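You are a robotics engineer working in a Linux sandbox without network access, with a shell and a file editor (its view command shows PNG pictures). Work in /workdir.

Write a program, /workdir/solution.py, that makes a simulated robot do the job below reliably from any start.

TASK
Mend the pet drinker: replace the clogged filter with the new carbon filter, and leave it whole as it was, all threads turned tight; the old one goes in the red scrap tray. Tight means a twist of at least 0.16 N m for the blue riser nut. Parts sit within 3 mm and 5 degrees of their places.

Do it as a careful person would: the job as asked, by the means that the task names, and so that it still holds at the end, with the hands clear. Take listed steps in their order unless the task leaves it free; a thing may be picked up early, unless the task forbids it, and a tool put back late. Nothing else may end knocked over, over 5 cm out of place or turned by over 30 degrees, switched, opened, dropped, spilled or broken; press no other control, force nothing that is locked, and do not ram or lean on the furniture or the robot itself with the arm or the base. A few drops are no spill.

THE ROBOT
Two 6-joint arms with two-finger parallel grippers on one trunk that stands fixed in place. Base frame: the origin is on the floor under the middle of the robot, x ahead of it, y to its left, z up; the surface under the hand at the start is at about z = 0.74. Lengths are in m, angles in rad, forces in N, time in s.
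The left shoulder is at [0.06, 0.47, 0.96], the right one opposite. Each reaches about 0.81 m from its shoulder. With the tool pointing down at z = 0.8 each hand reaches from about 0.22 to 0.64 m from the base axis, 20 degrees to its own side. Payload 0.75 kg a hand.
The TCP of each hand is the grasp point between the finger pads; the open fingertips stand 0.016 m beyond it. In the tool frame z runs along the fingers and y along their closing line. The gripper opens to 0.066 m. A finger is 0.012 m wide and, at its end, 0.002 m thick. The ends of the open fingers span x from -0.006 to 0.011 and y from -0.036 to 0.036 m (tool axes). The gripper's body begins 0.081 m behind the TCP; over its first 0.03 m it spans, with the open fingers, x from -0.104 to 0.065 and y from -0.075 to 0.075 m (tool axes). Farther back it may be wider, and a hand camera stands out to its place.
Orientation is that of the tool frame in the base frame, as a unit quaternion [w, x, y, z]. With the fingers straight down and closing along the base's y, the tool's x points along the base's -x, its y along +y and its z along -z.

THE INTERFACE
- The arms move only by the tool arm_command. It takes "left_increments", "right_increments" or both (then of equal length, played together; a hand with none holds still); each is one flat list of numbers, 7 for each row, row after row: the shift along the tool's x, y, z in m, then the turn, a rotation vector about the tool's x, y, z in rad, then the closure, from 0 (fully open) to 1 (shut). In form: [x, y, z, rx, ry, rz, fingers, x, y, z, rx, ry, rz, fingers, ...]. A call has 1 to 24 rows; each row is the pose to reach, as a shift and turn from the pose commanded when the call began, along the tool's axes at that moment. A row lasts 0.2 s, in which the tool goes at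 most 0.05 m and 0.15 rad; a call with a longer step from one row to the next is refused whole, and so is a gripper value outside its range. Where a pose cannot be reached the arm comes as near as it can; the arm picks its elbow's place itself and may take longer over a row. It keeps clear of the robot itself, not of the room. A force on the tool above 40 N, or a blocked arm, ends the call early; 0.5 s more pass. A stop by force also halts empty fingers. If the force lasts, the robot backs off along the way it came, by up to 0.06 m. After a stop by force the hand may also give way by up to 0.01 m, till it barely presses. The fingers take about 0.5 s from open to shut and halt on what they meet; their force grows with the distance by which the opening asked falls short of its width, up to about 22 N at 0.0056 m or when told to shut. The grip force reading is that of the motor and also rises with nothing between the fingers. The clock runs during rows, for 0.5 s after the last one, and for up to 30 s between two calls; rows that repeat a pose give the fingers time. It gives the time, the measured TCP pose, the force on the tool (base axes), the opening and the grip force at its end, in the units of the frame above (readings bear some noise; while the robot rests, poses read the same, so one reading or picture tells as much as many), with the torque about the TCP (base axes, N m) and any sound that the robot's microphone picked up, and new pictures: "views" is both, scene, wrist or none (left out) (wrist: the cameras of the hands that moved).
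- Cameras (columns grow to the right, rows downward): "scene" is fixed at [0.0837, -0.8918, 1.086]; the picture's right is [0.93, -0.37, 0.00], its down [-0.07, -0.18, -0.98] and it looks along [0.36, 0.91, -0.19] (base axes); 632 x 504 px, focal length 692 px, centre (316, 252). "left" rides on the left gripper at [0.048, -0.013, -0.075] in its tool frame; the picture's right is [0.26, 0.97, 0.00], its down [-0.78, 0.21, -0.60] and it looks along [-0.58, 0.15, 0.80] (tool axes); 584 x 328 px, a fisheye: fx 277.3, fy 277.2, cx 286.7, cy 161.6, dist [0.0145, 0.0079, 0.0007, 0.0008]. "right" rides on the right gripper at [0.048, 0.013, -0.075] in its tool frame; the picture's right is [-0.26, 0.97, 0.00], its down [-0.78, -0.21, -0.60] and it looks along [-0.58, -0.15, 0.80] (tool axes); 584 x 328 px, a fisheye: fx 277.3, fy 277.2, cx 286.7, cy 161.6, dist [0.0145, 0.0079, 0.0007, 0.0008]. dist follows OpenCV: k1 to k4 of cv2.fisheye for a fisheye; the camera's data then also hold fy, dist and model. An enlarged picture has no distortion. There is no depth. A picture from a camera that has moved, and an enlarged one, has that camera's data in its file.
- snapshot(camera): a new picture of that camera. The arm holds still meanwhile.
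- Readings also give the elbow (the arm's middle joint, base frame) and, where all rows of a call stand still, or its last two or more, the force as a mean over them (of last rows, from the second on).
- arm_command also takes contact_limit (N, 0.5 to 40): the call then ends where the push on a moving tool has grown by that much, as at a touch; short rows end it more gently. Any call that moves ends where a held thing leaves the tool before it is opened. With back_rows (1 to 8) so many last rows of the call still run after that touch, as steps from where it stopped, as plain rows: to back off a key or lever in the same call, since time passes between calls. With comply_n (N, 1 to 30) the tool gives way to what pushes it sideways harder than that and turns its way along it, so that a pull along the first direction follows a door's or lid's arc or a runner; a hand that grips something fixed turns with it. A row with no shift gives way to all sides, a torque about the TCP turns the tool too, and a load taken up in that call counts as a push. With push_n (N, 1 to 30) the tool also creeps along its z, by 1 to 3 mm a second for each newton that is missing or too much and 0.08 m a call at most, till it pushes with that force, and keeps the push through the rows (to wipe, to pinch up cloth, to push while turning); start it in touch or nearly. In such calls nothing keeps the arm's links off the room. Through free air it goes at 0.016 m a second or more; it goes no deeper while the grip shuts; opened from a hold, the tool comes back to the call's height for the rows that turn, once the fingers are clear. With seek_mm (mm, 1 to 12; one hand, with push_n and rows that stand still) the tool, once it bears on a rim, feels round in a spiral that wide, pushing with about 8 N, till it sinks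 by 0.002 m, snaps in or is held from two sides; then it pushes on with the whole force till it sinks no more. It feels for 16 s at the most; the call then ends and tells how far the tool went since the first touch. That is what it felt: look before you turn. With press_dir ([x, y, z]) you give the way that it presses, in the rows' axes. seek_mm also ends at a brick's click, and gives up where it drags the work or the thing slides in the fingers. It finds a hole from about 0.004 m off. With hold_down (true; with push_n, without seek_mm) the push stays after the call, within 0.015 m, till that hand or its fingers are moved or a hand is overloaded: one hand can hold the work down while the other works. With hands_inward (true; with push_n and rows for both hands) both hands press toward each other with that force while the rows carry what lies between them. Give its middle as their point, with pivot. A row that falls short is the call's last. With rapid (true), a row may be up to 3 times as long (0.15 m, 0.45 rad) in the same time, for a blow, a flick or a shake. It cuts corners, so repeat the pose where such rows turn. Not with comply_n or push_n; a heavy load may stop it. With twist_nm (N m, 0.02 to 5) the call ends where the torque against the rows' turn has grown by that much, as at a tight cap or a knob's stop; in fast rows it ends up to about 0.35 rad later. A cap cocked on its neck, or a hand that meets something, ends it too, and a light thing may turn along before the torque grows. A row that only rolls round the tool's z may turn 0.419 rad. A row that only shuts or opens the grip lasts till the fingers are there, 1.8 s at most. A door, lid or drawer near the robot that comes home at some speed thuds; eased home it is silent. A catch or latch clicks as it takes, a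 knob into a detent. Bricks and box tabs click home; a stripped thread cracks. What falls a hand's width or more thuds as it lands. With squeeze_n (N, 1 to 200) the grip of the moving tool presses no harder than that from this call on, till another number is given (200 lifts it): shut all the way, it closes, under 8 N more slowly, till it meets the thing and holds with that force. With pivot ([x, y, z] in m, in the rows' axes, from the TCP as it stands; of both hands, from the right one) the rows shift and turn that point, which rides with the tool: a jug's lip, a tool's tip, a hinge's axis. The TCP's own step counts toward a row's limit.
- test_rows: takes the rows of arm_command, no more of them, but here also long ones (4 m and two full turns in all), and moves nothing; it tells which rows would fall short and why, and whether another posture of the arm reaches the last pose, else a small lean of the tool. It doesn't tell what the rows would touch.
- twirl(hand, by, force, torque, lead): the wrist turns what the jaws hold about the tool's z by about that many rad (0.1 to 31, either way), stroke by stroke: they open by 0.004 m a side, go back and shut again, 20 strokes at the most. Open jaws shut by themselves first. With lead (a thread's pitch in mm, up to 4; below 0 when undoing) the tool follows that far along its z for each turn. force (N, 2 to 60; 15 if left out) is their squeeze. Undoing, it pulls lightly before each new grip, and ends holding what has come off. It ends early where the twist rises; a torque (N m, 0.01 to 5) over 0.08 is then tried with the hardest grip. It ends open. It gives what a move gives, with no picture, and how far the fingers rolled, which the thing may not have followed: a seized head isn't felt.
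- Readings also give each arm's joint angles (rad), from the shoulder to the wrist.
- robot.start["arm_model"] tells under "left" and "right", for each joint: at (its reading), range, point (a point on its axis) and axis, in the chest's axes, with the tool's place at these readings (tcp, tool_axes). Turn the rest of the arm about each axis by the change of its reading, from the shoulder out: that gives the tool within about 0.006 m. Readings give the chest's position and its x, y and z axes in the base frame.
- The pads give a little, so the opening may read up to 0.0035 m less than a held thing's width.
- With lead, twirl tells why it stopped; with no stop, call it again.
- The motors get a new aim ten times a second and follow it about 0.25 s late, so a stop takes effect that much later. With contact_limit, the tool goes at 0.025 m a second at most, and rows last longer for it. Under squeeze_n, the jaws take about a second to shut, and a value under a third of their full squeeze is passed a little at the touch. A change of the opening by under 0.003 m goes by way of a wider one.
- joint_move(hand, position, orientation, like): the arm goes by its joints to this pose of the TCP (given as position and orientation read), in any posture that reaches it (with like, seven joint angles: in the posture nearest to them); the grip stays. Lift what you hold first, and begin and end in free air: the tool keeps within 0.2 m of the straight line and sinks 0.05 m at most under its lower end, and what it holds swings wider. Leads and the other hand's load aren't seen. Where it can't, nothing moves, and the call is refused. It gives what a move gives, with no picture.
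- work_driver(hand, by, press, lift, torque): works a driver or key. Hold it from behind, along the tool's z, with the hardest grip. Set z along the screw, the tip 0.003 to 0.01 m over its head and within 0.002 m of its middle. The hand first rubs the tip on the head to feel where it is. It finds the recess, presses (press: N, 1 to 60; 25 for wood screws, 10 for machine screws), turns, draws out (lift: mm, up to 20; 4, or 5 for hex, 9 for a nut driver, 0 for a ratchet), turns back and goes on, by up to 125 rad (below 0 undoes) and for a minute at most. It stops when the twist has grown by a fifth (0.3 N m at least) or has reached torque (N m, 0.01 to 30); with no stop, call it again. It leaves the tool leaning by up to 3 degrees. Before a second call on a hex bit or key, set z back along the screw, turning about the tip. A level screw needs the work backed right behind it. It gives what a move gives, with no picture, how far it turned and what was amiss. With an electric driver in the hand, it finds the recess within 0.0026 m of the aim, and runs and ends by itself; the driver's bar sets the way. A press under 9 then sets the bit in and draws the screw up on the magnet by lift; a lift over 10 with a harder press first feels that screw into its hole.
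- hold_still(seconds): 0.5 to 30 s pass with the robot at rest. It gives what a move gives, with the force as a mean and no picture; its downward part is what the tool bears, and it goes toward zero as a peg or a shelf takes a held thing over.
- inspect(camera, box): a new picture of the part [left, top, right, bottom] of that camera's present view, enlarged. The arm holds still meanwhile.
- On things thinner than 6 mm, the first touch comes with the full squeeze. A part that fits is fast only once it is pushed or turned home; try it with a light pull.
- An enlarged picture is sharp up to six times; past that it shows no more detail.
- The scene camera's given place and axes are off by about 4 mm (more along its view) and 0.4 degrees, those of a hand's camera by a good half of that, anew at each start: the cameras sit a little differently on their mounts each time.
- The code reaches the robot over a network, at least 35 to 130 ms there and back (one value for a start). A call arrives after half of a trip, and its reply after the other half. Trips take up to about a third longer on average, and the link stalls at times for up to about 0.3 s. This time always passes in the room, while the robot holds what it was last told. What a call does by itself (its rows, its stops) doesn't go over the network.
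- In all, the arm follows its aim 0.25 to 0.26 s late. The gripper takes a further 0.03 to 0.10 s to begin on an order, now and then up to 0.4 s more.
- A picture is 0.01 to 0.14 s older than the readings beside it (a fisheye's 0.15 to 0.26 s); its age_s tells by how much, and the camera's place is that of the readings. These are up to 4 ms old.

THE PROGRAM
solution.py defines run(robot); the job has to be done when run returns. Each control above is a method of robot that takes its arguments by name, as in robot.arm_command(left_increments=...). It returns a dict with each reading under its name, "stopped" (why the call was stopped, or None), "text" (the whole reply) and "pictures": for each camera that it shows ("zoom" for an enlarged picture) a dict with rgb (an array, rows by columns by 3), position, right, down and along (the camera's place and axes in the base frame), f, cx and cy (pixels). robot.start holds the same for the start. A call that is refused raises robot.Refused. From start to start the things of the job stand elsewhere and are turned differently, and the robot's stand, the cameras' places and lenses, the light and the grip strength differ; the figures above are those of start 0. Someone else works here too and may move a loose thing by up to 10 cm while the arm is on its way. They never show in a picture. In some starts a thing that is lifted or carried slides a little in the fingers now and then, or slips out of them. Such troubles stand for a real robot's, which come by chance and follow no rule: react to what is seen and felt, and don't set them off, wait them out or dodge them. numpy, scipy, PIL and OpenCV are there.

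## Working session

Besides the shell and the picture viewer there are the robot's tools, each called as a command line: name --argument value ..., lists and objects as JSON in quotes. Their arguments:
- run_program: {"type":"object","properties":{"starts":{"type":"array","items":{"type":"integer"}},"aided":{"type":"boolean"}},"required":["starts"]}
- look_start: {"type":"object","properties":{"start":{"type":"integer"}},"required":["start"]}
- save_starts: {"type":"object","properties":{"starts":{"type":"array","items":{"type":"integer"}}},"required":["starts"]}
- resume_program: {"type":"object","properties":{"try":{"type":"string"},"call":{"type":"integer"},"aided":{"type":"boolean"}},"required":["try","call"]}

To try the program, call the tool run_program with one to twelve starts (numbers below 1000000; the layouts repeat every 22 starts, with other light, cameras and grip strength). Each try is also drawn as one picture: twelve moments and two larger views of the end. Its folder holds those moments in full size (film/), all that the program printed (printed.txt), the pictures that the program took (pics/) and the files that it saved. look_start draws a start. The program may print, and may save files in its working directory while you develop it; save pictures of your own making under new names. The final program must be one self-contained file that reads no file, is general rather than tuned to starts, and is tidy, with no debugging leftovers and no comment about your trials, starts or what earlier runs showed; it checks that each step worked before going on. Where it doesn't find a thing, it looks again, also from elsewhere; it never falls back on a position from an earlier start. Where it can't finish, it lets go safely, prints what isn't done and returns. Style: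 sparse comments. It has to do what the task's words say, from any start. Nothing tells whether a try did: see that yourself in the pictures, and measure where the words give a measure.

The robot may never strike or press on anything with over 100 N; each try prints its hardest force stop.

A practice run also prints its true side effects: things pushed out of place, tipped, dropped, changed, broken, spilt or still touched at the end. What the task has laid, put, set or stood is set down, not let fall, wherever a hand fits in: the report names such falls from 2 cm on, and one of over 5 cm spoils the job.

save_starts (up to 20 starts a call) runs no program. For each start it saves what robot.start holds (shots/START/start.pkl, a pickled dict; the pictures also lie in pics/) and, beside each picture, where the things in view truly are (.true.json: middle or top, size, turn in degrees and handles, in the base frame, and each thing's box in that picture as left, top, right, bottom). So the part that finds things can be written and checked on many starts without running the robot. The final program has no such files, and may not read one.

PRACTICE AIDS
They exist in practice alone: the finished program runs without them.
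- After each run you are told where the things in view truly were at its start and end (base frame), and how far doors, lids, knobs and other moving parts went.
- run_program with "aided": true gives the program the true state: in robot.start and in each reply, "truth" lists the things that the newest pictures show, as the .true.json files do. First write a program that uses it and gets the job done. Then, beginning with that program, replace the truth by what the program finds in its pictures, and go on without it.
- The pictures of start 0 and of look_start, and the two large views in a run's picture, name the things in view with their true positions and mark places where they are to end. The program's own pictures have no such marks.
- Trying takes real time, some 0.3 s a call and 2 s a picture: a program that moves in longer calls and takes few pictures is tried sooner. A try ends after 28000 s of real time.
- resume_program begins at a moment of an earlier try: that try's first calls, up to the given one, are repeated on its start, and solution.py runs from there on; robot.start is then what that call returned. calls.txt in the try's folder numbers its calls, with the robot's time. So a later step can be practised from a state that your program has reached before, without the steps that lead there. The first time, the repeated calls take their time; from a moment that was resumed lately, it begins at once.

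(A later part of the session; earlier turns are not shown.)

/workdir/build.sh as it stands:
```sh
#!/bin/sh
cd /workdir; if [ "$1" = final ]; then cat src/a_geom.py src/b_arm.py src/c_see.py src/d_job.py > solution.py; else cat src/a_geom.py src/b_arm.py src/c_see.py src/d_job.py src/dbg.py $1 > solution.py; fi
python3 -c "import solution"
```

run_program --starts '[1,8,10,14,0,2,3,4,5,6,7,9]' --aided true

```text
start 1: the program ran to its end; ended at 536 s after 395 calls; force stops 1, the hardest at 40 N; side effects: drinker worn was dropped, not set down; picture: runs/023_start1/film.png
truly, at the start (base frame, m): carbon filter middle [0.445, 0.008, 0.76], turned -139.0 degrees; white drinking dish middle [0.43, 0.152, 0.851], turned -90.0 degrees; green leaf spout middle [0.43, 0.152, 0.88], turned -90.0 degrees; orange spout cap middle [0.43, 0.152, 0.896], turned -90.0 degrees; clogged filter middle [0.43, 0.152, 0.818], turned -90.0 degrees; drinker scrap top [0.475, -0.158, 0.753], turned -90.0 degrees; red scrap tray middle [0.475, -0.158, 0.764], turned -90.0 degrees; pet drinker tank middle [0.43, 0.152, 0.822], turned -90.0 degrees; grey drinker board middle [0.4, 0.152, 0.744], turned -90.0 degrees; pet drinker leaflet middle [0.69, 0.152, 0.873], turned -90.0 degrees
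truly, at the end (base frame, m): carbon filter middle [0.386, 0.041, 0.801], turned -149.0 degrees; steel hair sieve middle [0.326, 0.257, 0.768], turned -122.0 degrees; white drinking dish middle [0.456, 0.324, 0.757], turned -89.0 degrees; green leaf spout middle [0.473, 0.438, 0.756], turned -105.0 degrees; blue riser nut middle [0.475, 0.497, 0.755], turned 36.0 degrees; orange spout cap middle [0.433, 0.418, 0.76], turned 32.0 degrees; clogged filter middle [0.264, 0.053, 0.76], turned -20.0 degrees; drinker scrap top [0.475, -0.158, 0.753], turned -90.0 degrees; pet drinker tank middle [0.429, 0.153, 0.822], turned -90.0 degrees; grey drinker board middle [0.4, 0.152, 0.744], turned -90.0 degrees; red scrap tray middle [0.475, -0.158, 0.764], turned -90.0 degrees
the cap slipped out of the fingers: trying again
the cap slipped out of the fingers: trying again
the left hand met something: trying again
the cap slipped out of the fingers: trying again
the leaf slipped out of the fingers: trying again
the dish slipped out of the fingers: trying again
the dish slipped out of the fingers: trying again
the sieve slipped out of the fingers: trying again
the sieve slipped out of the fingers: trying again
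the sieve slipped out of the fingers: trying again
the clogged filter slipped out of the fingers: trying again
the new filter slipped out of the fingers: trying again
the new filter slipped out of the fingers: trying again
LOST cap {'na | LOST leaf {'n | LOST clogged  | LOST new filt

start 8: the program ran to its end; ended at 469 s after 335 calls; force stops 0; side effects: none; picture: runs/023_start8/film.png
truly, at the start (base frame, m): carbon filter middle [0.388, -0.009, 0.76], turned 175.0 degrees; steel hair sieve middle [0.48, 0.152, 0.832], turned -90.0 degrees; white drinking dish middle [0.48, 0.152, 0.851], turned -90.0 degrees; green leaf spout middle [0.48, 0.152, 0.88], turned -90.0 degrees; orange spout cap middle [0.48, 0.152, 0.896], turned -90.0 degrees; clogged filter middle [0.48, 0.152, 0.818], turned -90.0 degrees; drinker scrap top [0.525, -0.158, 0.753], turned -90.0 degrees; red scrap tray middle [0.525, -0.158, 0.764], turned -90.0 degrees; pet drinker tank middle [0.48, 0.152, 0.822], turned -90.0 degrees; grey drinker board middle [0.45, 0.152, 0.744], turned -90.0 degrees
truly, at the end (base frame, m): carbon filter middle [0.388, -0.009, 0.76], turned 175.0 degrees; steel hair sieve middle [0.479, 0.153, 0.834], turned -89.0 degrees; white drinking dish middle [0.474, 0.172, 0.888], turned -102.0 degrees; green leaf spout middle [0.437, 0.498, 0.756], turned 38.0 degrees; blue riser nut middle [0.523, 0.499, 0.755], turned 27.0 degrees; orange spout cap middle [0.415, 0.329, 0.757], turned 92.0 degrees; clogged filter middle [0.479, 0.153, 0.818], turned -89.0 degrees; drinker scrap top [0.525, -0.158, 0.753], turned -90.0 degrees; pet drinker tank middle [0.479, 0.153, 0.822], turned -89.0 degrees; grey drinker board middle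 [0.45, 0.152, 0.744], turned -90.0 degrees; red scrap tray middle [0.525, -0.158, 0.764], turned -90.0 degrees
the cap slipped out of the fingers: trying again
the cap slipped out of the fingers: trying again
the cap slipped out of the fingers: trying again
the leaf slipped out of the fingers: trying again
the leaf slipped out of the fingers: trying again
the leaf slipped out of the fingers: trying again
the leaf slipped out of the fingers: trying again
the dish slipped out of the fingers: trying again
LOST cap {'na | LOST dish {'n

start 10: the program ran to its end; ended at 425 s after 311 calls; force stops 0; side effects: drinker bud on the floor; picture: runs/023_start10/film.png
truly, at the start (base frame, m): carbon filter middle [0.342, -0.12, 0.76], turned 16.0 degrees; white drinking dish middle [0.48, 0.102, 0.851], turned -90.0 degrees; green leaf spout middle [0.48, 0.102, 0.88], turned -90.0 degrees; orange spout cap middle [0.48, 0.102, 0.896], turned -90.0 degrees; clogged filter middle [0.48, 0.102, 0.818], turned -90.0 degrees; drinker scrap top [0.525, -0.208, 0.753], turned -90.0 degrees; pet drinker tank middle [0.48, 0.102, 0.822], turned -90.0 degrees; grey drinker board middle [0.45, 0.102, 0.744], turned -90.0 degrees; red scrap tray middle [0.525, -0.208, 0.764], turned -90.0 degrees; pet drinker leaflet middle [0.74, 0.102, 0.873], turned -90.0 degrees
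truly, at the end (base frame, m): carbon filter middle [0.342, -0.12, 0.76], turned 16.0 degrees; steel hair sieve middle [0.455, 0.136, 0.864], turned -101.0 degrees; white drinking dish middle [0.508, 0.287, 0.757], turned -78.0 degrees; blue riser nut middle [0.522, 0.446, 0.755], turned 35.0 degrees; clogged filter middle [0.476, 0.107, 0.818], turned -86.0 degrees; drinker scrap top [0.525, -0.208, 0.753], turned -90.0 degrees; pet drinker tank middle [0.475, 0.108, 0.822], turned -86.0 degrees; grey drinker board middle [0.45, 0.102, 0.744], turned -90.0 degrees; red scrap tray middle [0.525, -0.208, 0.764], turned -90.0 degrees
the cap slipped out of the fingers: trying again
the leaf slipped out of the fingers: trying again
the leaf slipped out of the fingers: trying again
the leaf slipped out of the fingers: trying again
the leaf slipped out of the fingers: trying again
the dish slipped out of the fingers: trying again
the dish slipped out of the fingers: trying again
the sieve slipped out of the fingers: trying again
LOST cap {'na | LOST sieve {'

start 14: the program ran to its end; ended at 536 s after 384 calls; force stops 0; side effects: drinker worn was dropped, not set down; picture: runs/023_start14/film.png
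truly, at the start (base frame, m): carbon filter middle [0.365, -0.045, 0.76], turned -118.0 degrees; white drinking dish middle [0.48, 0.202, 0.851], turned -90.0 degrees; green leaf spout middle [0.48, 0.202, 0.88], turned -90.0 degrees; orange spout cap middle [0.48, 0.202, 0.896], turned -90.0 degrees; clogged filter middle [0.48, 0.202, 0.818], turned -90.0 degrees; drinker scrap top [0.525, -0.108, 0.753], turned -90.0 degrees; pet drinker tank middle [0.48, 0.202, 0.822], turned -90.0 degrees; red scrap tray middle [0.525, -0.108, 0.764], turned -90.0 degrees; grey drinker board middle [0.45, 0.202, 0.744], turned -90.0 degrees
truly, at the end (base frame, m): carbon filter middle [0.416, 0.017, 0.76], turned 95.0 degrees; steel hair sieve middle [0.399, 0.337, 0.769], turned -91.0 degrees; white drinking dish middle [0.511, 0.365, 0.757], turned -90.0 degrees; green leaf spout middle [0.514, 0.421, 0.759], turned 130.0 degrees; orange spout cap middle [0.467, 0.418, 0.761], turned 163.0 degrees; clogged filter middle [0.307, 0.084, 0.76], turned -14.0 degrees; drinker scrap top [0.525, -0.108, 0.753], turned -90.0 degrees; pet drinker tank middle [0.48, 0.202, 0.822], turned -90.0 degrees; grey drinker board middle [0.45, 0.202, 0.744], turned -90.0 degrees; red scrap tray middle [0.525, -0.108, 0.764], turned -90.0 degrees
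the cap slipped out of the fingers: trying again
the leaf slipped out of the fingers: trying again
the dish slipped out of the fingers: trying again
the dish slipped out of the fingers: trying again
the sieve slipped out of the fingers: trying again
the sieve slipped out of the fingers: trying again
the sieve slipped out of the fingers: trying again
the clogged filter slipped out of the fingers: trying again
the clogged filter slipped out of the fingers: trying again
the new filter slipped out of the fingers: trying again
the new filter slipped out of the fingers: trying again
the new filter slipped out of the fingers: trying again
LOST cap {'na | LOST leaf {'n | LOST clogged  | LOST new filt

start 0: the program ran to its end; ended at 96 s after 63 calls; force stops 0; side effects: none; picture: runs/023_start0/film.png
truly, at the start (base frame, m): carbon filter middle [0.281, -0.16, 0.76], turned 135.0 degrees; steel hair sieve middle [0.43, 0.052, 0.832], turned -90.0 degrees; white drinking dish middle [0.43, 0.052, 0.851], turned -90.0 degrees; green leaf spout middle [0.43, 0.052, 0.88], turned -90.0 degrees; blue riser nut middle [0.43, 0.052, 0.866], turned -90.0 degrees; orange spout cap middle [0.43, 0.052, 0.896], turned -90.0 degrees; drinker scrap top [0.475, -0.258, 0.753], turned -90.0 degrees; pet drinker tank middle [0.43, 0.052, 0.822], turned -90.0 degrees; grey drinker board middle [0.4, 0.052, 0.744], turned -90.0 degrees; red scrap tray middle [0.475, -0.258, 0.764], turned -90.0 degrees
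truly, at the end (base frame, m): carbon filter middle [0.281, -0.16, 0.76], turned 135.0 degrees; steel hair sieve middle [0.43, 0.052, 0.832], turned -90.0 degrees; white drinking dish middle [0.43, 0.052, 0.851], turned -90.0 degrees; green leaf spout middle [0.43, 0.052, 0.88], turned -90.0 degrees; blue riser nut middle [0.43, 0.052, 0.866], turned -90.0 degrees; orange spout cap middle [0.286, -0.093, 0.757], turned -80.0 degrees; clogged filter middle [0.43, 0.052, 0.818], turned -90.0 degrees; drinker scrap top [0.475, -0.258, 0.753], turned -90.0 degrees; pet drinker tank middle [0.43, 0.052, 0.822], turned -90.0 degrees; grey drinker board middle [0.4, 0.052, 0.744], turned -90.0 degrees; red scrap tray middle [0.475, -0.258, 0.764], turned -90.0 degrees; pet drinker leaflet middle [0.69, 0.052, 0.873], turned -90.0 degrees
the cap slipped out of the fingers: trying again
the cap has to be reached in another way: trying again
the cap has to be reached in another way: trying again
the cap has to be reached in another way: trying again
the cap has to be reached in another way: trying again
the cap has to be reached in another way: trying again
the cap has to be reached in another way: trying again
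the cap has to be reached in another way: trying again
                                   ~~~~~~~~~~~^^^^^^^^^^^^^^^
  File "solution.py", line 1314, in persist
    return _persist(self, step, part)
  File "solution.py", line 1228, in persist
    raise Trouble(f'the {part.name} gave trouble too often')
<run_path>.Trouble: the cap gave trouble too often

start 2: the program ran to its end; ended at 509 s after 339 calls; force stops 0; side effects: drinker worn was dropped, not set down; picture: runs/023_start2/film.png
truly, at the start (base frame, m): carbon filter middle [0.296, -0.009, 0.76], turned 158.0 degrees; white drinking dish middle [0.43, 0.102, 0.851], turned -90.0 degrees; green leaf spout middle [0.43, 0.102, 0.88], turned -90.0 degrees; orange spout cap middle [0.43, 0.102, 0.896], turned -90.0 degrees; clogged filter middle [0.43, 0.102, 0.818], turned -90.0 degrees; drinker scrap top [0.475, -0.208, 0.753], turned -90.0 degrees; red scrap tray middle [0.475, -0.208, 0.764], turned -90.0 degrees; pet drinker tank middle [0.43, 0.102, 0.822], turned -90.0 degrees; grey drinker board middle [0.4, 0.102, 0.744], turned -90.0 degrees; pet drinker leaflet middle [0.69, 0.102, 0.873], turned -90.0 degrees
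truly, at the end (base frame, m): carbon filter middle [0.26, 0.0, 0.76], turned 85.0 degrees; steel hair sieve middle [0.351, 0.224, 0.76], turned -92.0 degrees; white drinking dish middle [0.472, 0.313, 0.757], turned -93.0 degrees; green leaf spout middle [0.387, 0.444, 0.756], turned -92.0 degrees; blue riser nut middle [0.473, 0.445, 0.755], turned 28.0 degrees; orange spout cap middle [0.321, 0.432, 0.757], turned -91.0 degrees; clogged filter middle [0.388, 0.262, 0.767], turned 117.0 degrees; drinker scrap top [0.475, -0.208, 0.753], turned -90.0 degrees; pet drinker tank middle [0.427, 0.102, 0.822], turned -91.0 degrees; grey drinker board middle [0.4, 0.102, 0.744], turned -90.0 degrees; red scrap tray middle [0.475, -0.208, 0.764], turned -90.0 degrees
the sieve slipped out of the fingers: trying again
the sieve slipped out of the fingers: trying again
the sieve slipped out of the fingers: trying again
the clogged filter slipped out of the fingers: trying again
the clogged filter slipped out of the fingers: trying again
the new filter slipped out of the fingers: trying again
the new filter slipped out of the fingers: trying again
LOST clogged  | LOST new filt

start 3: the program ran to its end; ended at 413 s after 262 calls; force stops 0; side effects: drinker worn was dropped, not set down; picture: runs/023_start3/film.png
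truly, at the start (base frame, m): carbon filter middle [0.311, 0.045, 0.76], turned 132.0 degrees; steel hair sieve middle [0.48, 0.202, 0.832], turned -90.0 degrees; white drinking dish middle [0.48, 0.202, 0.851], turned -90.0 degrees; green leaf spout middle [0.48, 0.202, 0.88], turned -90.0 degrees; blue riser nut middle [0.48, 0.202, 0.866], turned -90.0 degrees; orange spout cap middle [0.48, 0.202, 0.896], turned -90.0 degrees; drinker scrap top [0.525, -0.108, 0.753], turned -90.0 degrees; pet drinker tank middle [0.48, 0.202, 0.822], turned -90.0 degrees; grey drinker board middle [0.45, 0.202, 0.744], turned -90.0 degrees; red scrap tray middle [0.525, -0.108, 0.764], turned -90.0 degrees
truly, at the end (base frame, m): carbon filter middle [0.311, 0.045, 0.76], turned 132.0 degrees; steel hair sieve middle [0.39, 0.341, 0.76], turned -91.0 degrees; white drinking dish middle [0.525, 0.413, 0.757], turned -90.0 degrees; green leaf spout middle [0.438, 0.546, 0.756], turned -91.0 degrees; blue riser nut middle [0.523, 0.549, 0.755], turned 32.0 degrees; orange spout cap middle [0.372, 0.534, 0.757], turned -91.0 degrees; clogged filter middle [0.464, 0.152, 0.842], turned -84.0 degrees; drinker scrap top [0.525, -0.108, 0.753], turned -90.0 degrees; pet drinker tank middle [0.479, 0.202, 0.822], turned -90.0 degrees; grey drinker board middle [0.45, 0.202, 0.744], turned -90.0 degrees; red scrap tray middle [0.525, -0.108, 0.764], turned -90.0 degrees
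the sieve slipped out of the fingers: trying again
the sieve slipped out of the fingers: trying again
the sieve slipped out of the fingers: trying again
the clogged filter slipped out of the fingers: trying again
LOST clogged

start 4: the program ran to its end; ended at 500 s after 329 calls; force stops 0; side effects: drinker worn was dropped, not set down; picture: runs/023_start4/film.png
truly, at the start (base frame, m): carbon filter middle [0.254, -0.113, 0.76], turned 135.0 degrees; steel hair sieve middle [0.43, 0.052, 0.832], turned -90.0 degrees; white drinking dish middle [0.43, 0.052, 0.851], turned -90.0 degrees; green leaf spout middle [0.43, 0.052, 0.88], turned -90.0 degrees; blue riser nut middle [0.43, 0.052, 0.866], turned -90.0 degrees; orange spout cap middle [0.43, 0.052, 0.896], turned -90.0 degrees; clogged filter middle [0.43, 0.052, 0.818], turned -90.0 degrees; drinker scrap top [0.475, -0.258, 0.753], turned -90.0 degrees; pet drinker tank middle [0.43, 0.052, 0.822], turned -90.0 degrees; red scrap tray middle [0.475, -0.258, 0.764], turned -90.0 degrees; grey drinker board middle [0.4, 0.052, 0.744], turned -90.0 degrees; pet drinker leaflet middle [0.69, 0.052, 0.873], turned -90.0 degrees
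truly, at the end (base frame, m): carbon filter middle [0.337, -0.003, 0.803], turned 141.0 degrees; steel hair sieve middle [0.327, 0.233, 0.76], turned 145.0 degrees; white drinking dish middle [0.473, 0.261, 0.757], turned -91.0 degrees; green leaf spout middle [0.387, 0.398, 0.756], turned -92.0 degrees; orange spout cap middle [0.32, 0.383, 0.757], turned -92.0 degrees; clogged filter middle [0.249, 0.134, 0.76], turned -137.0 degrees; drinker scrap top [0.475, -0.258, 0.753], turned -90.0 degrees; red scrap tray middle [0.475, -0.258, 0.764], turned -90.0 degrees; pet drinker tank middle [0.426, 0.052, 0.822], turned -90.0 degrees; grey drinker board middle [0.4, 0.052, 0.744], turned -90.0 degrees
the sieve slipped out of the fingers: trying again
the sieve slipped out of the fingers: trying again
the clogged filter slipped out of the fingers: trying again
the clogged filter slipped out of the fingers: trying again
the new filter slipped out of the fingers: trying again
LOST sieve {' | LOST clogged  | LOST new filt

start 5: the program ran to its end; ended at 472 s after 310 calls; force stops 0; side effects: drinker worn was dropped, not set down; picture: runs/023_start5/film.png
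truly, at the start (base frame, m): carbon filter middle [0.32, -0.105, 0.76], turned -101.0 degrees; steel hair sieve middle [0.48, 0.152, 0.832], turned -90.0 degrees; white drinking dish middle [0.48, 0.152, 0.851], turned -90.0 degrees; green leaf spout middle [0.48, 0.152, 0.88], turned -90.0 degrees; blue riser nut middle [0.48, 0.152, 0.866], turned -90.0 degrees; orange spout cap middle [0.48, 0.152, 0.896], turned -90.0 degrees; clogged filter middle [0.48, 0.152, 0.818], turned -90.0 degrees; drinker scrap top [0.525, -0.158, 0.753], turned -90.0 degrees; red scrap tray middle [0.525, -0.158, 0.764], turned -90.0 degrees; pet drinker tank middle [0.48, 0.152, 0.822], turned -90.0 degrees; grey drinker board middle [0.45, 0.152, 0.744], turned -90.0 degrees
truly, at the end (base frame, m): carbon filter middle [0.421, 0.277, 0.776], turned -68.0 degrees; steel hair sieve middle [0.391, 0.278, 0.76], turned -72.0 degrees; white drinking dish middle [0.527, 0.366, 0.757], turned -87.0 degrees; green leaf spout middle [0.44, 0.497, 0.756], turned -96.0 degrees; blue riser nut middle [0.522, 0.5, 0.755], turned 35.0 degrees; orange spout cap middle [0.374, 0.486, 0.757], turned -90.0 degrees; clogged filter middle [0.291, 0.038, 0.76], turned -30.0 degrees; drinker scrap top [0.525, -0.158, 0.753], turned -90.0 degrees; pet drinker tank middle [0.476, 0.156, 0.822], turned -87.0 degrees; grey drinker board middle [0.45, 0.152, 0.744], turned -90.0 degrees; red scrap tray middle [0.525, -0.158, 0.764], turned -90.0 degrees
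the sieve slipped out of the fingers: trying again
the sieve slipped out of the fingers: trying again
the sieve slipped out of the fingers: trying again
the clogged filter slipped out of the fingers: trying again
the clogged filter slipped out of the fingers: trying again
the new filter slipped out of the fingers: trying again
LOST clogged  | LOST new filt

start 6: the program ran to its end; ended at 397 s after 251 calls; force stops 0; side effects: none; picture: runs/023_start6/film.png
truly, at the start (base frame, m): carbon filter middle [0.275, -0.083, 0.76], turned -14.0 degrees; steel hair sieve middle [0.43, 0.152, 0.832], turned -90.0 degrees; white drinking dish middle [0.43, 0.152, 0.851], turned -90.0 degrees; green leaf spout middle [0.43, 0.152, 0.88], turned -90.0 degrees; blue riser nut middle [0.43, 0.152, 0.866], turned -90.0 degrees; orange spout cap middle [0.43, 0.152, 0.896], turned -90.0 degrees; clogged filter middle [0.43, 0.152, 0.818], turned -90.0 degrees; drinker scrap top [0.475, -0.158, 0.753], turned -90.0 degrees; pet drinker tank middle [0.43, 0.152, 0.822], turned -90.0 degrees; red scrap tray middle [0.475, -0.158, 0.764], turned -90.0 degrees; grey drinker board middle [0.4, 0.152, 0.744], turned -90.0 degrees; pet drinker leaflet middle [0.69, 0.152, 0.873], turned -90.0 degrees
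truly, at the end (base frame, m): carbon filter middle [0.275, -0.083, 0.76], turned -14.0 degrees; steel hair sieve middle [0.343, 0.276, 0.76], turned -81.0 degrees; white drinking dish middle [0.471, 0.362, 0.757], turned -91.0 degrees; green leaf spout middle [0.388, 0.494, 0.756], turned -90.0 degrees; blue riser nut middle [0.472, 0.496, 0.755], turned 31.0 degrees; orange spout cap middle [0.32, 0.482, 0.757], turned -90.0 degrees; clogged filter middle [0.368, 0.115, 0.846], turned -90.0 degrees; drinker scrap top [0.475, -0.158, 0.753], turned -90.0 degrees; pet drinker tank middle [0.43, 0.151, 0.822], turned -90.0 degrees; grey drinker board middle [0.4, 0.152, 0.744], turned -90.0 degrees; red scrap tray middle [0.475, -0.158, 0.764], turned -90.0 degrees
the sieve slipped out of the fingers: trying again
the sieve slipped out of the fingers: trying again
the sieve slipped out of the fingers: trying again
the clogged filter slipped out of the fingers: trying again
LOST clogged

start 7: the program ran to its end; ended at 314 s after 192 calls; force stops 0; side effects: none; picture: runs/023_start7/film.png
truly, at the start (base frame, m): carbon filter middle [0.317, -0.092, 0.76], turned 91.0 degrees; steel hair sieve middle [0.43, 0.052, 0.832], turned -90.0 degrees; white drinking dish middle [0.43, 0.052, 0.851], turned -90.0 degrees; green leaf spout middle [0.43, 0.052, 0.88], turned -90.0 degrees; blue riser nut middle [0.43, 0.052, 0.866], turned -90.0 degrees; orange spout cap middle [0.43, 0.052, 0.896], turned -90.0 degrees; drinker scrap top [0.475, -0.258, 0.753], turned -90.0 degrees; pet drinker tank middle [0.43, 0.052, 0.822], turned -90.0 degrees; red scrap tray middle [0.475, -0.258, 0.764], turned -90.0 degrees; grey drinker board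 middle [0.4, 0.052, 0.744], turned -90.0 degrees; pet drinker leaflet middle [0.69, 0.052, 0.873], turned -90.0 degrees
truly, at the end (base frame, m): carbon filter middle [0.317, -0.092, 0.76], turned 91.0 degrees; steel hair sieve middle [0.42, 0.067, 0.876], turned -117.0 degrees; white drinking dish middle [0.473, 0.262, 0.757], turned -87.0 degrees; green leaf spout middle [0.386, 0.393, 0.756], turned -86.0 degrees; orange spout cap middle [0.32, 0.383, 0.757], turned -87.0 degrees; clogged filter middle [0.429, 0.054, 0.818], turned -90.0 degrees; drinker scrap top [0.475, -0.258, 0.753], turned -90.0 degrees; red scrap tray middle [0.475, -0.258, 0.764], turned -90.0 degrees; pet drinker tank middle [0.429, 0.053, 0.822], turned -90.0 degrees; grey drinker board middle [0.4, 0.052, 0.744], turned -90.0 degrees
the sieve slipped out of the fingers: trying again
LOST sieve {'

start 9: the program ran to its end; ended at 408 s after 267 calls; force stops 0; side effects: none; picture: runs/023_start9/film.png
truly, at the start (base frame, m): carbon filter middle [0.385, -0.04, 0.76], turned 17.0 degrees; steel hair sieve middle [0.53, 0.202, 0.832], turned -90.0 degrees; white drinking dish middle [0.53, 0.202, 0.851], turned -90.0 degrees; green leaf spout middle [0.53, 0.202, 0.88], turned -90.0 degrees; blue riser nut middle [0.53, 0.202, 0.866], turned -90.0 degrees; orange spout cap middle [0.53, 0.202, 0.896], turned -90.0 degrees; clogged filter middle [0.53, 0.202, 0.818], turned -90.0 degrees; drinker scrap top [0.575, -0.108, 0.753], turned -90.0 degrees; pet drinker tank middle [0.53, 0.202, 0.822], turned -90.0 degrees; grey drinker board middle [0.5, 0.202, 0.744], turned -90.0 degrees; red scrap tray middle [0.575, -0.108, 0.764], turned -90.0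 degrees
truly, at the end (base frame, m): carbon filter middle [0.385, -0.04, 0.76], turned 17.0 degrees; steel hair sieve middle [0.444, 0.323, 0.76], turned -96.0 degrees; white drinking dish middle [0.577, 0.413, 0.757], turned -90.0 degrees; green leaf spout middle [0.49, 0.544, 0.756], turned -91.0 degrees; blue riser nut middle [0.574, 0.546, 0.755], turned 28.0 degrees; orange spout cap middle [0.425, 0.532, 0.757], turned -89.0 degrees; clogged filter middle [0.502, 0.194, 0.861], turned -82.0 degrees; pet drinker tank middle [0.528, 0.203, 0.822], turned -90.0 degrees; grey drinker board middle [0.5, 0.202, 0.744], turned -90.0 degrees; red scrap tray middle [0.575, -0.108, 0.764], turned -90.0 degrees
the sieve slipped out of the fingers: trying again
the sieve slipped out of the fingers: trying again
the sieve slipped out of the fingers: trying again
the clogged filter slipped out of the fingers: trying again
LOST clogged
```

```bash
cd /workdir && ./build.sh final; grep -H 'DROPPED' runs/023*/trace.txt | sed 's/runs.023_start//; s/.trace.txt//' | cut -c1-110 | awk '{$2="";$3="";$4=""; print}' | sort -k2,2 -s | sed "s/\[0.*//" ; grep -h 'giver q\|taker q' runs/023*/trace.txt | head -8; grep -v '      \. ' runs/023_start0/trace.txt | sed -n '28,50p' | cut -c1-170;  grep -B8 -A4 'met something' runs/023_start1/trace.txt | head -30 | cut -c1-200
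```

```text
1:    1 cap at d 58 z 909 -> ('d 0 z 897 tilt 0', 
10:    1 cap at d 83 z 903 -> ('d 52 z 854 tilt 180', 
14:    1 cap at d 83 z 901 -> ('d 63 z 854 tilt 180', 
8:    1 cap at d 57 z 910 -> ('d 0 z 897 tilt 0', 
1:    2 cap at d 78 z 897 -> ('d 113 z 757 tilt 0', 
10:    2 leaf at d 29 z 911 -> ('d 1 z 880 tilt 0', 
14:    2 leaf at d 83 z 910 -> ('d 49 z 857 tilt 158', 
8:    2 cap at d 78 z 895 -> ('d 119 z 757 tilt 0', 
10:    3 leaf at d 78 z 904 -> ('d 112 z 756 tilt 0', 
8:    3 cap at d 52 z 904 -> ('d 189 z 757 tilt 180', 
1:105    cap at d 24 z 904 -> ('d 43 z 856 tilt 146', 
1:314    clogged filter at d 125 z 870 -> ('d 193 z 760 tilt 180', 
14:274    clogged filter at d 27 z 910 -> ('d 1 z 818 tilt 0', 
14:303    clogged filter at d 23 z 904 -> ('d 202 z 760 tilt 180', 
2:247    clogged filter at d 32 z 910 -> ('d 0 z 818 tilt 0', 
2:284    clogged filter at d 26 z 904 -> ('d 165 z 767 tilt 174', 
3:248    clogged filter at d 107 z 904 -> ('d 52 z 842 tilt 28', 
4:236    clogged filter at d 54 z 910 -> ('d 1 z 818 tilt 0', 
4:267    clogged filter at d 24 z 904 -> ('d 195 z 760 tilt 180', 
5:220    clogged filter at d 58 z 910 -> ('d 0 z 818 tilt 0', 
5:249    clogged filter at d 25 z 904 -> ('d 219 z 760 tilt 180', 
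6:237    clogged filter at d 112 z 839 -> ('d 72 z 846 tilt 0', 
9:253    clogged filter at d 84 z 910 -> ('d 28 z 861 tilt 71', 
1:225    dish at d 151 z 875 -> ('d 172 z 757 tilt 0', 
1:243    dish at d 95 z 904 -> ('d 174 z 757 tilt 0', 
10:261    dish at d 135 z 910 -> ('d 178 z 757 tilt 0', 
10:280    dish at d 49 z 903 -> ('d 182 z 757 tilt 0', 
14:157    dish at d 30 z 911 -> ('d 1 z 852 tilt 0', 
14:189    dish at d 134 z 914 -> ('d 166 z 757 tilt 0', 
8:321    dish at d 83 z 910 -> ('d 20 z 888 tilt 58', 
1:133    leaf at d 110 z 875 -> ('d 66 z 860 tilt 16', 
10:133    leaf at d 52 z 903 -> ('d 189 z 756 tilt 0', 
10:154    leaf at d 93 z 886 -> ('d 127 z 756 tilt 0', 
8:125    leaf at d 56 z 910 -> ('d 1 z 880 tilt 0', 
8:158    leaf at d 104 z 869 -> ('d 164 z 756 tilt 0', 
8:191    leaf at d 25 z 904 -> ('d 84 z 865 tilt 0', 
8:225    leaf at d 104 z 869 -> ('d 159 z 756 tilt 0', 
1:361    new filter at d 94 z 880 -> ('d 156 z 760 tilt 0', 
1:381    new filter at d 77 z 911 -> ('d 120 z 801 tilt 56', 
14:334    new filter at d 96 z 887 -> ('d 147 z 765 tilt 6', 
14:351    new filter at d 96 z 915 -> ('d 139 z 765 tilt 5', 
14:370    new filter at d 54 z 910 -> ('d 196 z 760 tilt 180', 
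2:325    new filter at d 25 z 904 -> ('d 196 z 760 tilt 180', 
4:315    new filter at d 51 z 904 -> ('d 105 z 803 tilt 71', 
5:296    new filter at d 81 z 904 -> ('d 133 z 776 tilt 18', 
1:261    sieve at d 109 z 909 -> ('d 157 z 768 tilt 7', 
1:279    sieve at d 132 z 844 -> ('d 161 z 768 tilt 7', 
1:297    sieve at d 79 z 905 -> ('d 147 z 768 tilt 7', 
10:297    sieve at d 104 z 910 -> ('d 34 z 864 tilt 54', 
14:206    sieve at d 28 z 910 -> ('d 0 z 832 tilt 0', 
14:238    sieve at d 103 z 913 -> ('d 208 z 768 tilt 7', 
14:255    sieve at d 113 z 883 -> ('d 157 z 769 tilt 9', 
2:174    sieve at d 54 z 909 -> ('d 1 z 832 tilt 0', 
2:206    sieve at d 102 z 913 -> ('d 142 z 760 tilt 0', 
2:227    sieve at d 142 z 852 -> ('d 144 z 760 tilt 0', 
3:175    sieve at d 29 z 910 -> ('d 0 z 832 tilt 0', 
3:206    sieve at d 130 z 843 -> ('d 184 z 760 tilt 0', 
3:227    sieve at d 118 z 882 -> ('d 165 z 760 tilt 0', 
4:180    sieve at d 54 z 910 -> ('d 1 z 832 tilt 0', 
4:209    sieve at d 25 z 903 -> ('d 206 z 760 tilt 180', 
5:167    sieve at d 118 z 879 -> ('d 151 z 760 tilt 0', 
5:184    sieve at d 99 z 913 -> ('d 146 z 760 tilt 0', 
5:202    sieve at d 122 z 844 -> ('d 149 z 760 tilt 0', 
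6:168    sieve at d 29 z 909 -> ('d 0 z 832 tilt 0', 
6:201    sieve at d 102 z 913 -> ('d 143 z 760 tilt 0', 
6:220    sieve at d 112 z 882 -> ('d 152 z 760 tilt 0', 
7:178    sieve at d 80 z 910 -> ('d 17 z 876 tilt 71', 
9:189    sieve at d 54 z 910 -> ('d 1 z 832 tilt 0', 
9:219    sieve at d 101 z 914 -> ('d 144 z 760 tilt 0', 
9:236    sieve at d 120 z 843 -> ('d 146 z 760 tilt 0', 
 58  101 giver q [ 0.8  0.2  2.1  2.2  1.1 -1. ] [ 301.3   27.8 1028.3] [ 0.9 -0.  -0.1]
 60  108 taker q [0.7 0.1 2.3 2.1 1.1 0.7] [ 299.2  -87.  1026.8] [-0.7 -0.1 -0.2]
 63  109 taker q [0.7 0.2 2.2 2.2 1.1 0.7] [ 299.4  -47.3 1028.3] [-0.2 -0.   0.1]
 57  100 giver q [ 0.8  0.2  2.1  2.2  1.  -0.9] [ 302.1   27.4 1028.6] [ 0.8 -0.4 -0.2]
 59  107 taker q [0.6 0.1 2.3 2.1 1.1 0.6] [ 302.   -85.9 1028.2] [-0.4 -0.4  0.2]
 62  108 taker q [0.7 0.2 2.2 2.1 1.1 0.6] [ 301.4  -47.  1027.5] [-0.3  0.   0.1]
 44   77 giver q [ 0.8  0.2  2.1  2.2  1.1 -0.9] [ 299.8   28.6 1025.8] [ 0.6  0.1 -0.2]
 46   84 taker q [0.7 0.2 2.3 2.1 1.2 0.6] [ 300.   -79.9 1022.7] [-0.4 -0.1  0.5]
 45   75    !! None heard: thud
 45   75 free_hand
 47   77   locate cap
 49   82     see dish [429.7  52.8 843. ] (array([ 0.3, -0.2,  0.1]), array([-0.1,  0. ]), 'yaw 2.8 sup 1.00') ([0.43, 0.052, 0.851], -90.0, 0) 0.1s
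 49   82     see cap [429.9  52.6 893. ] None ([0.286, -0.093, 0.757], -80.0, 0) 0.2s
 49   82   search cap [0.301, 0.007, 1.024] 
 51   85     see cap [300.5   7.2 749. ] (array([-11.3, -95.8,  -0.3]), array([-0.1, -0.1]), 'yaw -36.7 sup 0.82') ([0.286, -0.093, 0.757], -80.0, 0) 0.9s
 51   85   over left cap 0.0
 51   85   TROUBLE in over the cap has to be reached in another way
 51   85 free_hand
 53   88   over left cap 0.0
 53   88   TROUBLE in over the cap has to be reached in another way
 53   88 free_hand
 55   90   over left cap 0.0
 55   90   TROUBLE in over the cap has to be reached in another way
 55   90 free_hand
 57   91   over left cap 0.0
 57   91   TROUBLE in over the cap has to be reached in another way
 57   91 free_hand
 59   93   over left cap 0.0
 59   93   TROUBLE in over the cap has to be reached in another way
 59   93 free_hand
 61   95   over left cap 0.0
 85  122    !! None left hand out of reach, approached as far as the arm can: row 1 (row 1: the arm can't take that pose from this posture; short by 0.013 m and 0.105 rad)
 85  122       . l 8 [323.1 479.9 809.5] j7 2.00 op 40.8 F [-0.9, -0.2, 0.1] Tz 0.08
 86  123    !! None left hand out of reach, approached as far as the arm can: row 3 (row 3: the arm can't take that pose from this posture; short by 0.005 m and 0.035 rad)
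 86  123       . l 12 [318.5 473.6 805.5] j7 1.32 op 40.8 F [-2.4, 0.1, -0.3] Tz 0.04
 87  124    !! None left hand out of reach, approached as far as the arm can: row 1 (row 1: the arm can't take that pose from this posture; short by 0.009 m and 0.087 rad)
 87  124       . l 4 [318.  473.5 803.6] j7 1.15 op 40.8 F [-1.8, 0.2, 1.0] Tz -0.01
 88  126    !! stopped in row 4 (left hand): the force on the tool passed its limit at 40 N (the readings are from after the stop); the commanded pose is now the measured one 
 88  126       . l 4 [324.1 475.1 781.8] j7 0.15 op 40.5 F [0.8, -0.5, 3.9] Tz 0.03
 88  126   TROUBLE in grip the left hand met something
 88  126 free_hand
 89  127       . l 1 [324.3 474.8 781.9] j7 0.15 op 54.7 F [1.5, 0.1, 0.7] Tz 0.06
 90  129       . l 5 [319.5 474.2 840.4] j7 0.08 op 54.7 F [0.6, -0.6, -2.8] Tz 0.04
 90  129   over left cap 0.0
```

```bash
cd /workdir; ls; ls my runs | head -150; wc -l src/*
```

```text
build.sh
my
pics
runs
shots
solution.py
src
start0
my:
a.png
a1.py
a2.py
a3.py
a4.py
a5.py
a6.py
again.py
cam.py
card.png
drag.py
drop.py
e1.py
e2.py
e3.py
e4.py
e5.py
e6.py
e7.py
e8.py
first_miss.py
g1.py
g2.py
g3.py
g4.py
g5.py
g6.py
ins.py
j1.py
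j2.py
kin.py
lib0.py
m1.txt
m2.txt
miss.py
mock.py
mont.py
mount_off.py
mounts.py
moved.py
off.py
off_old.py
outl.py
reachmap.py
regress.py
res3.py
scenes0.png
scenes1.png
show.py
src_013
src_015
src_018
src_021
src_022
stress.py
sum.py
t1.py
t2.py
t3.py
t4.py
tints.py
true_cam.py
true_cam2.py
x1.py
x2.py
x3.py
x4.py
x4all.py
x5.py
x5all.py
zerr.py

runs:
003_start1
004_start0
005_start0
006_start0
007_start0
007_start17
007_start5
007_start6
008_start0
009_start12
009_start3
010_start12
011_start12
011_start3
011_start6
012_start6
013_start0
013_start1
013_start16
013_start19
013_start3
013_start9
014_start0
014_start16
014_start19
014_start9
015_start10
015_start11
015_start13
015_start14
015_start15
015_start18
015_start2
015_start20
015_start21
015_start4
015_start7
015_start8
016_start19
016_start21
017_start13
017_start14
017_start15
017_start2
017_start20
017_start21
017_start7
017_start8
018_start1
018_start10
018_start11
018_start12
018_start13
018_start14
018_start18
018_start21
018_start4
018_start5
018_start6
018_start7
019_start0
019_start13
019_start15
019_start16
019_start17
019_start19
019_start2
019_start3
019_start8
019_start9
020_start0
020_start13
020_start16
020_start17
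020_start2
020_start3
  132 src/a_geom.py
  285 src/b_arm.py
  229 src/c_see.py
  614 src/d_job.py
   62 src/dbg.py
 1322 total
```

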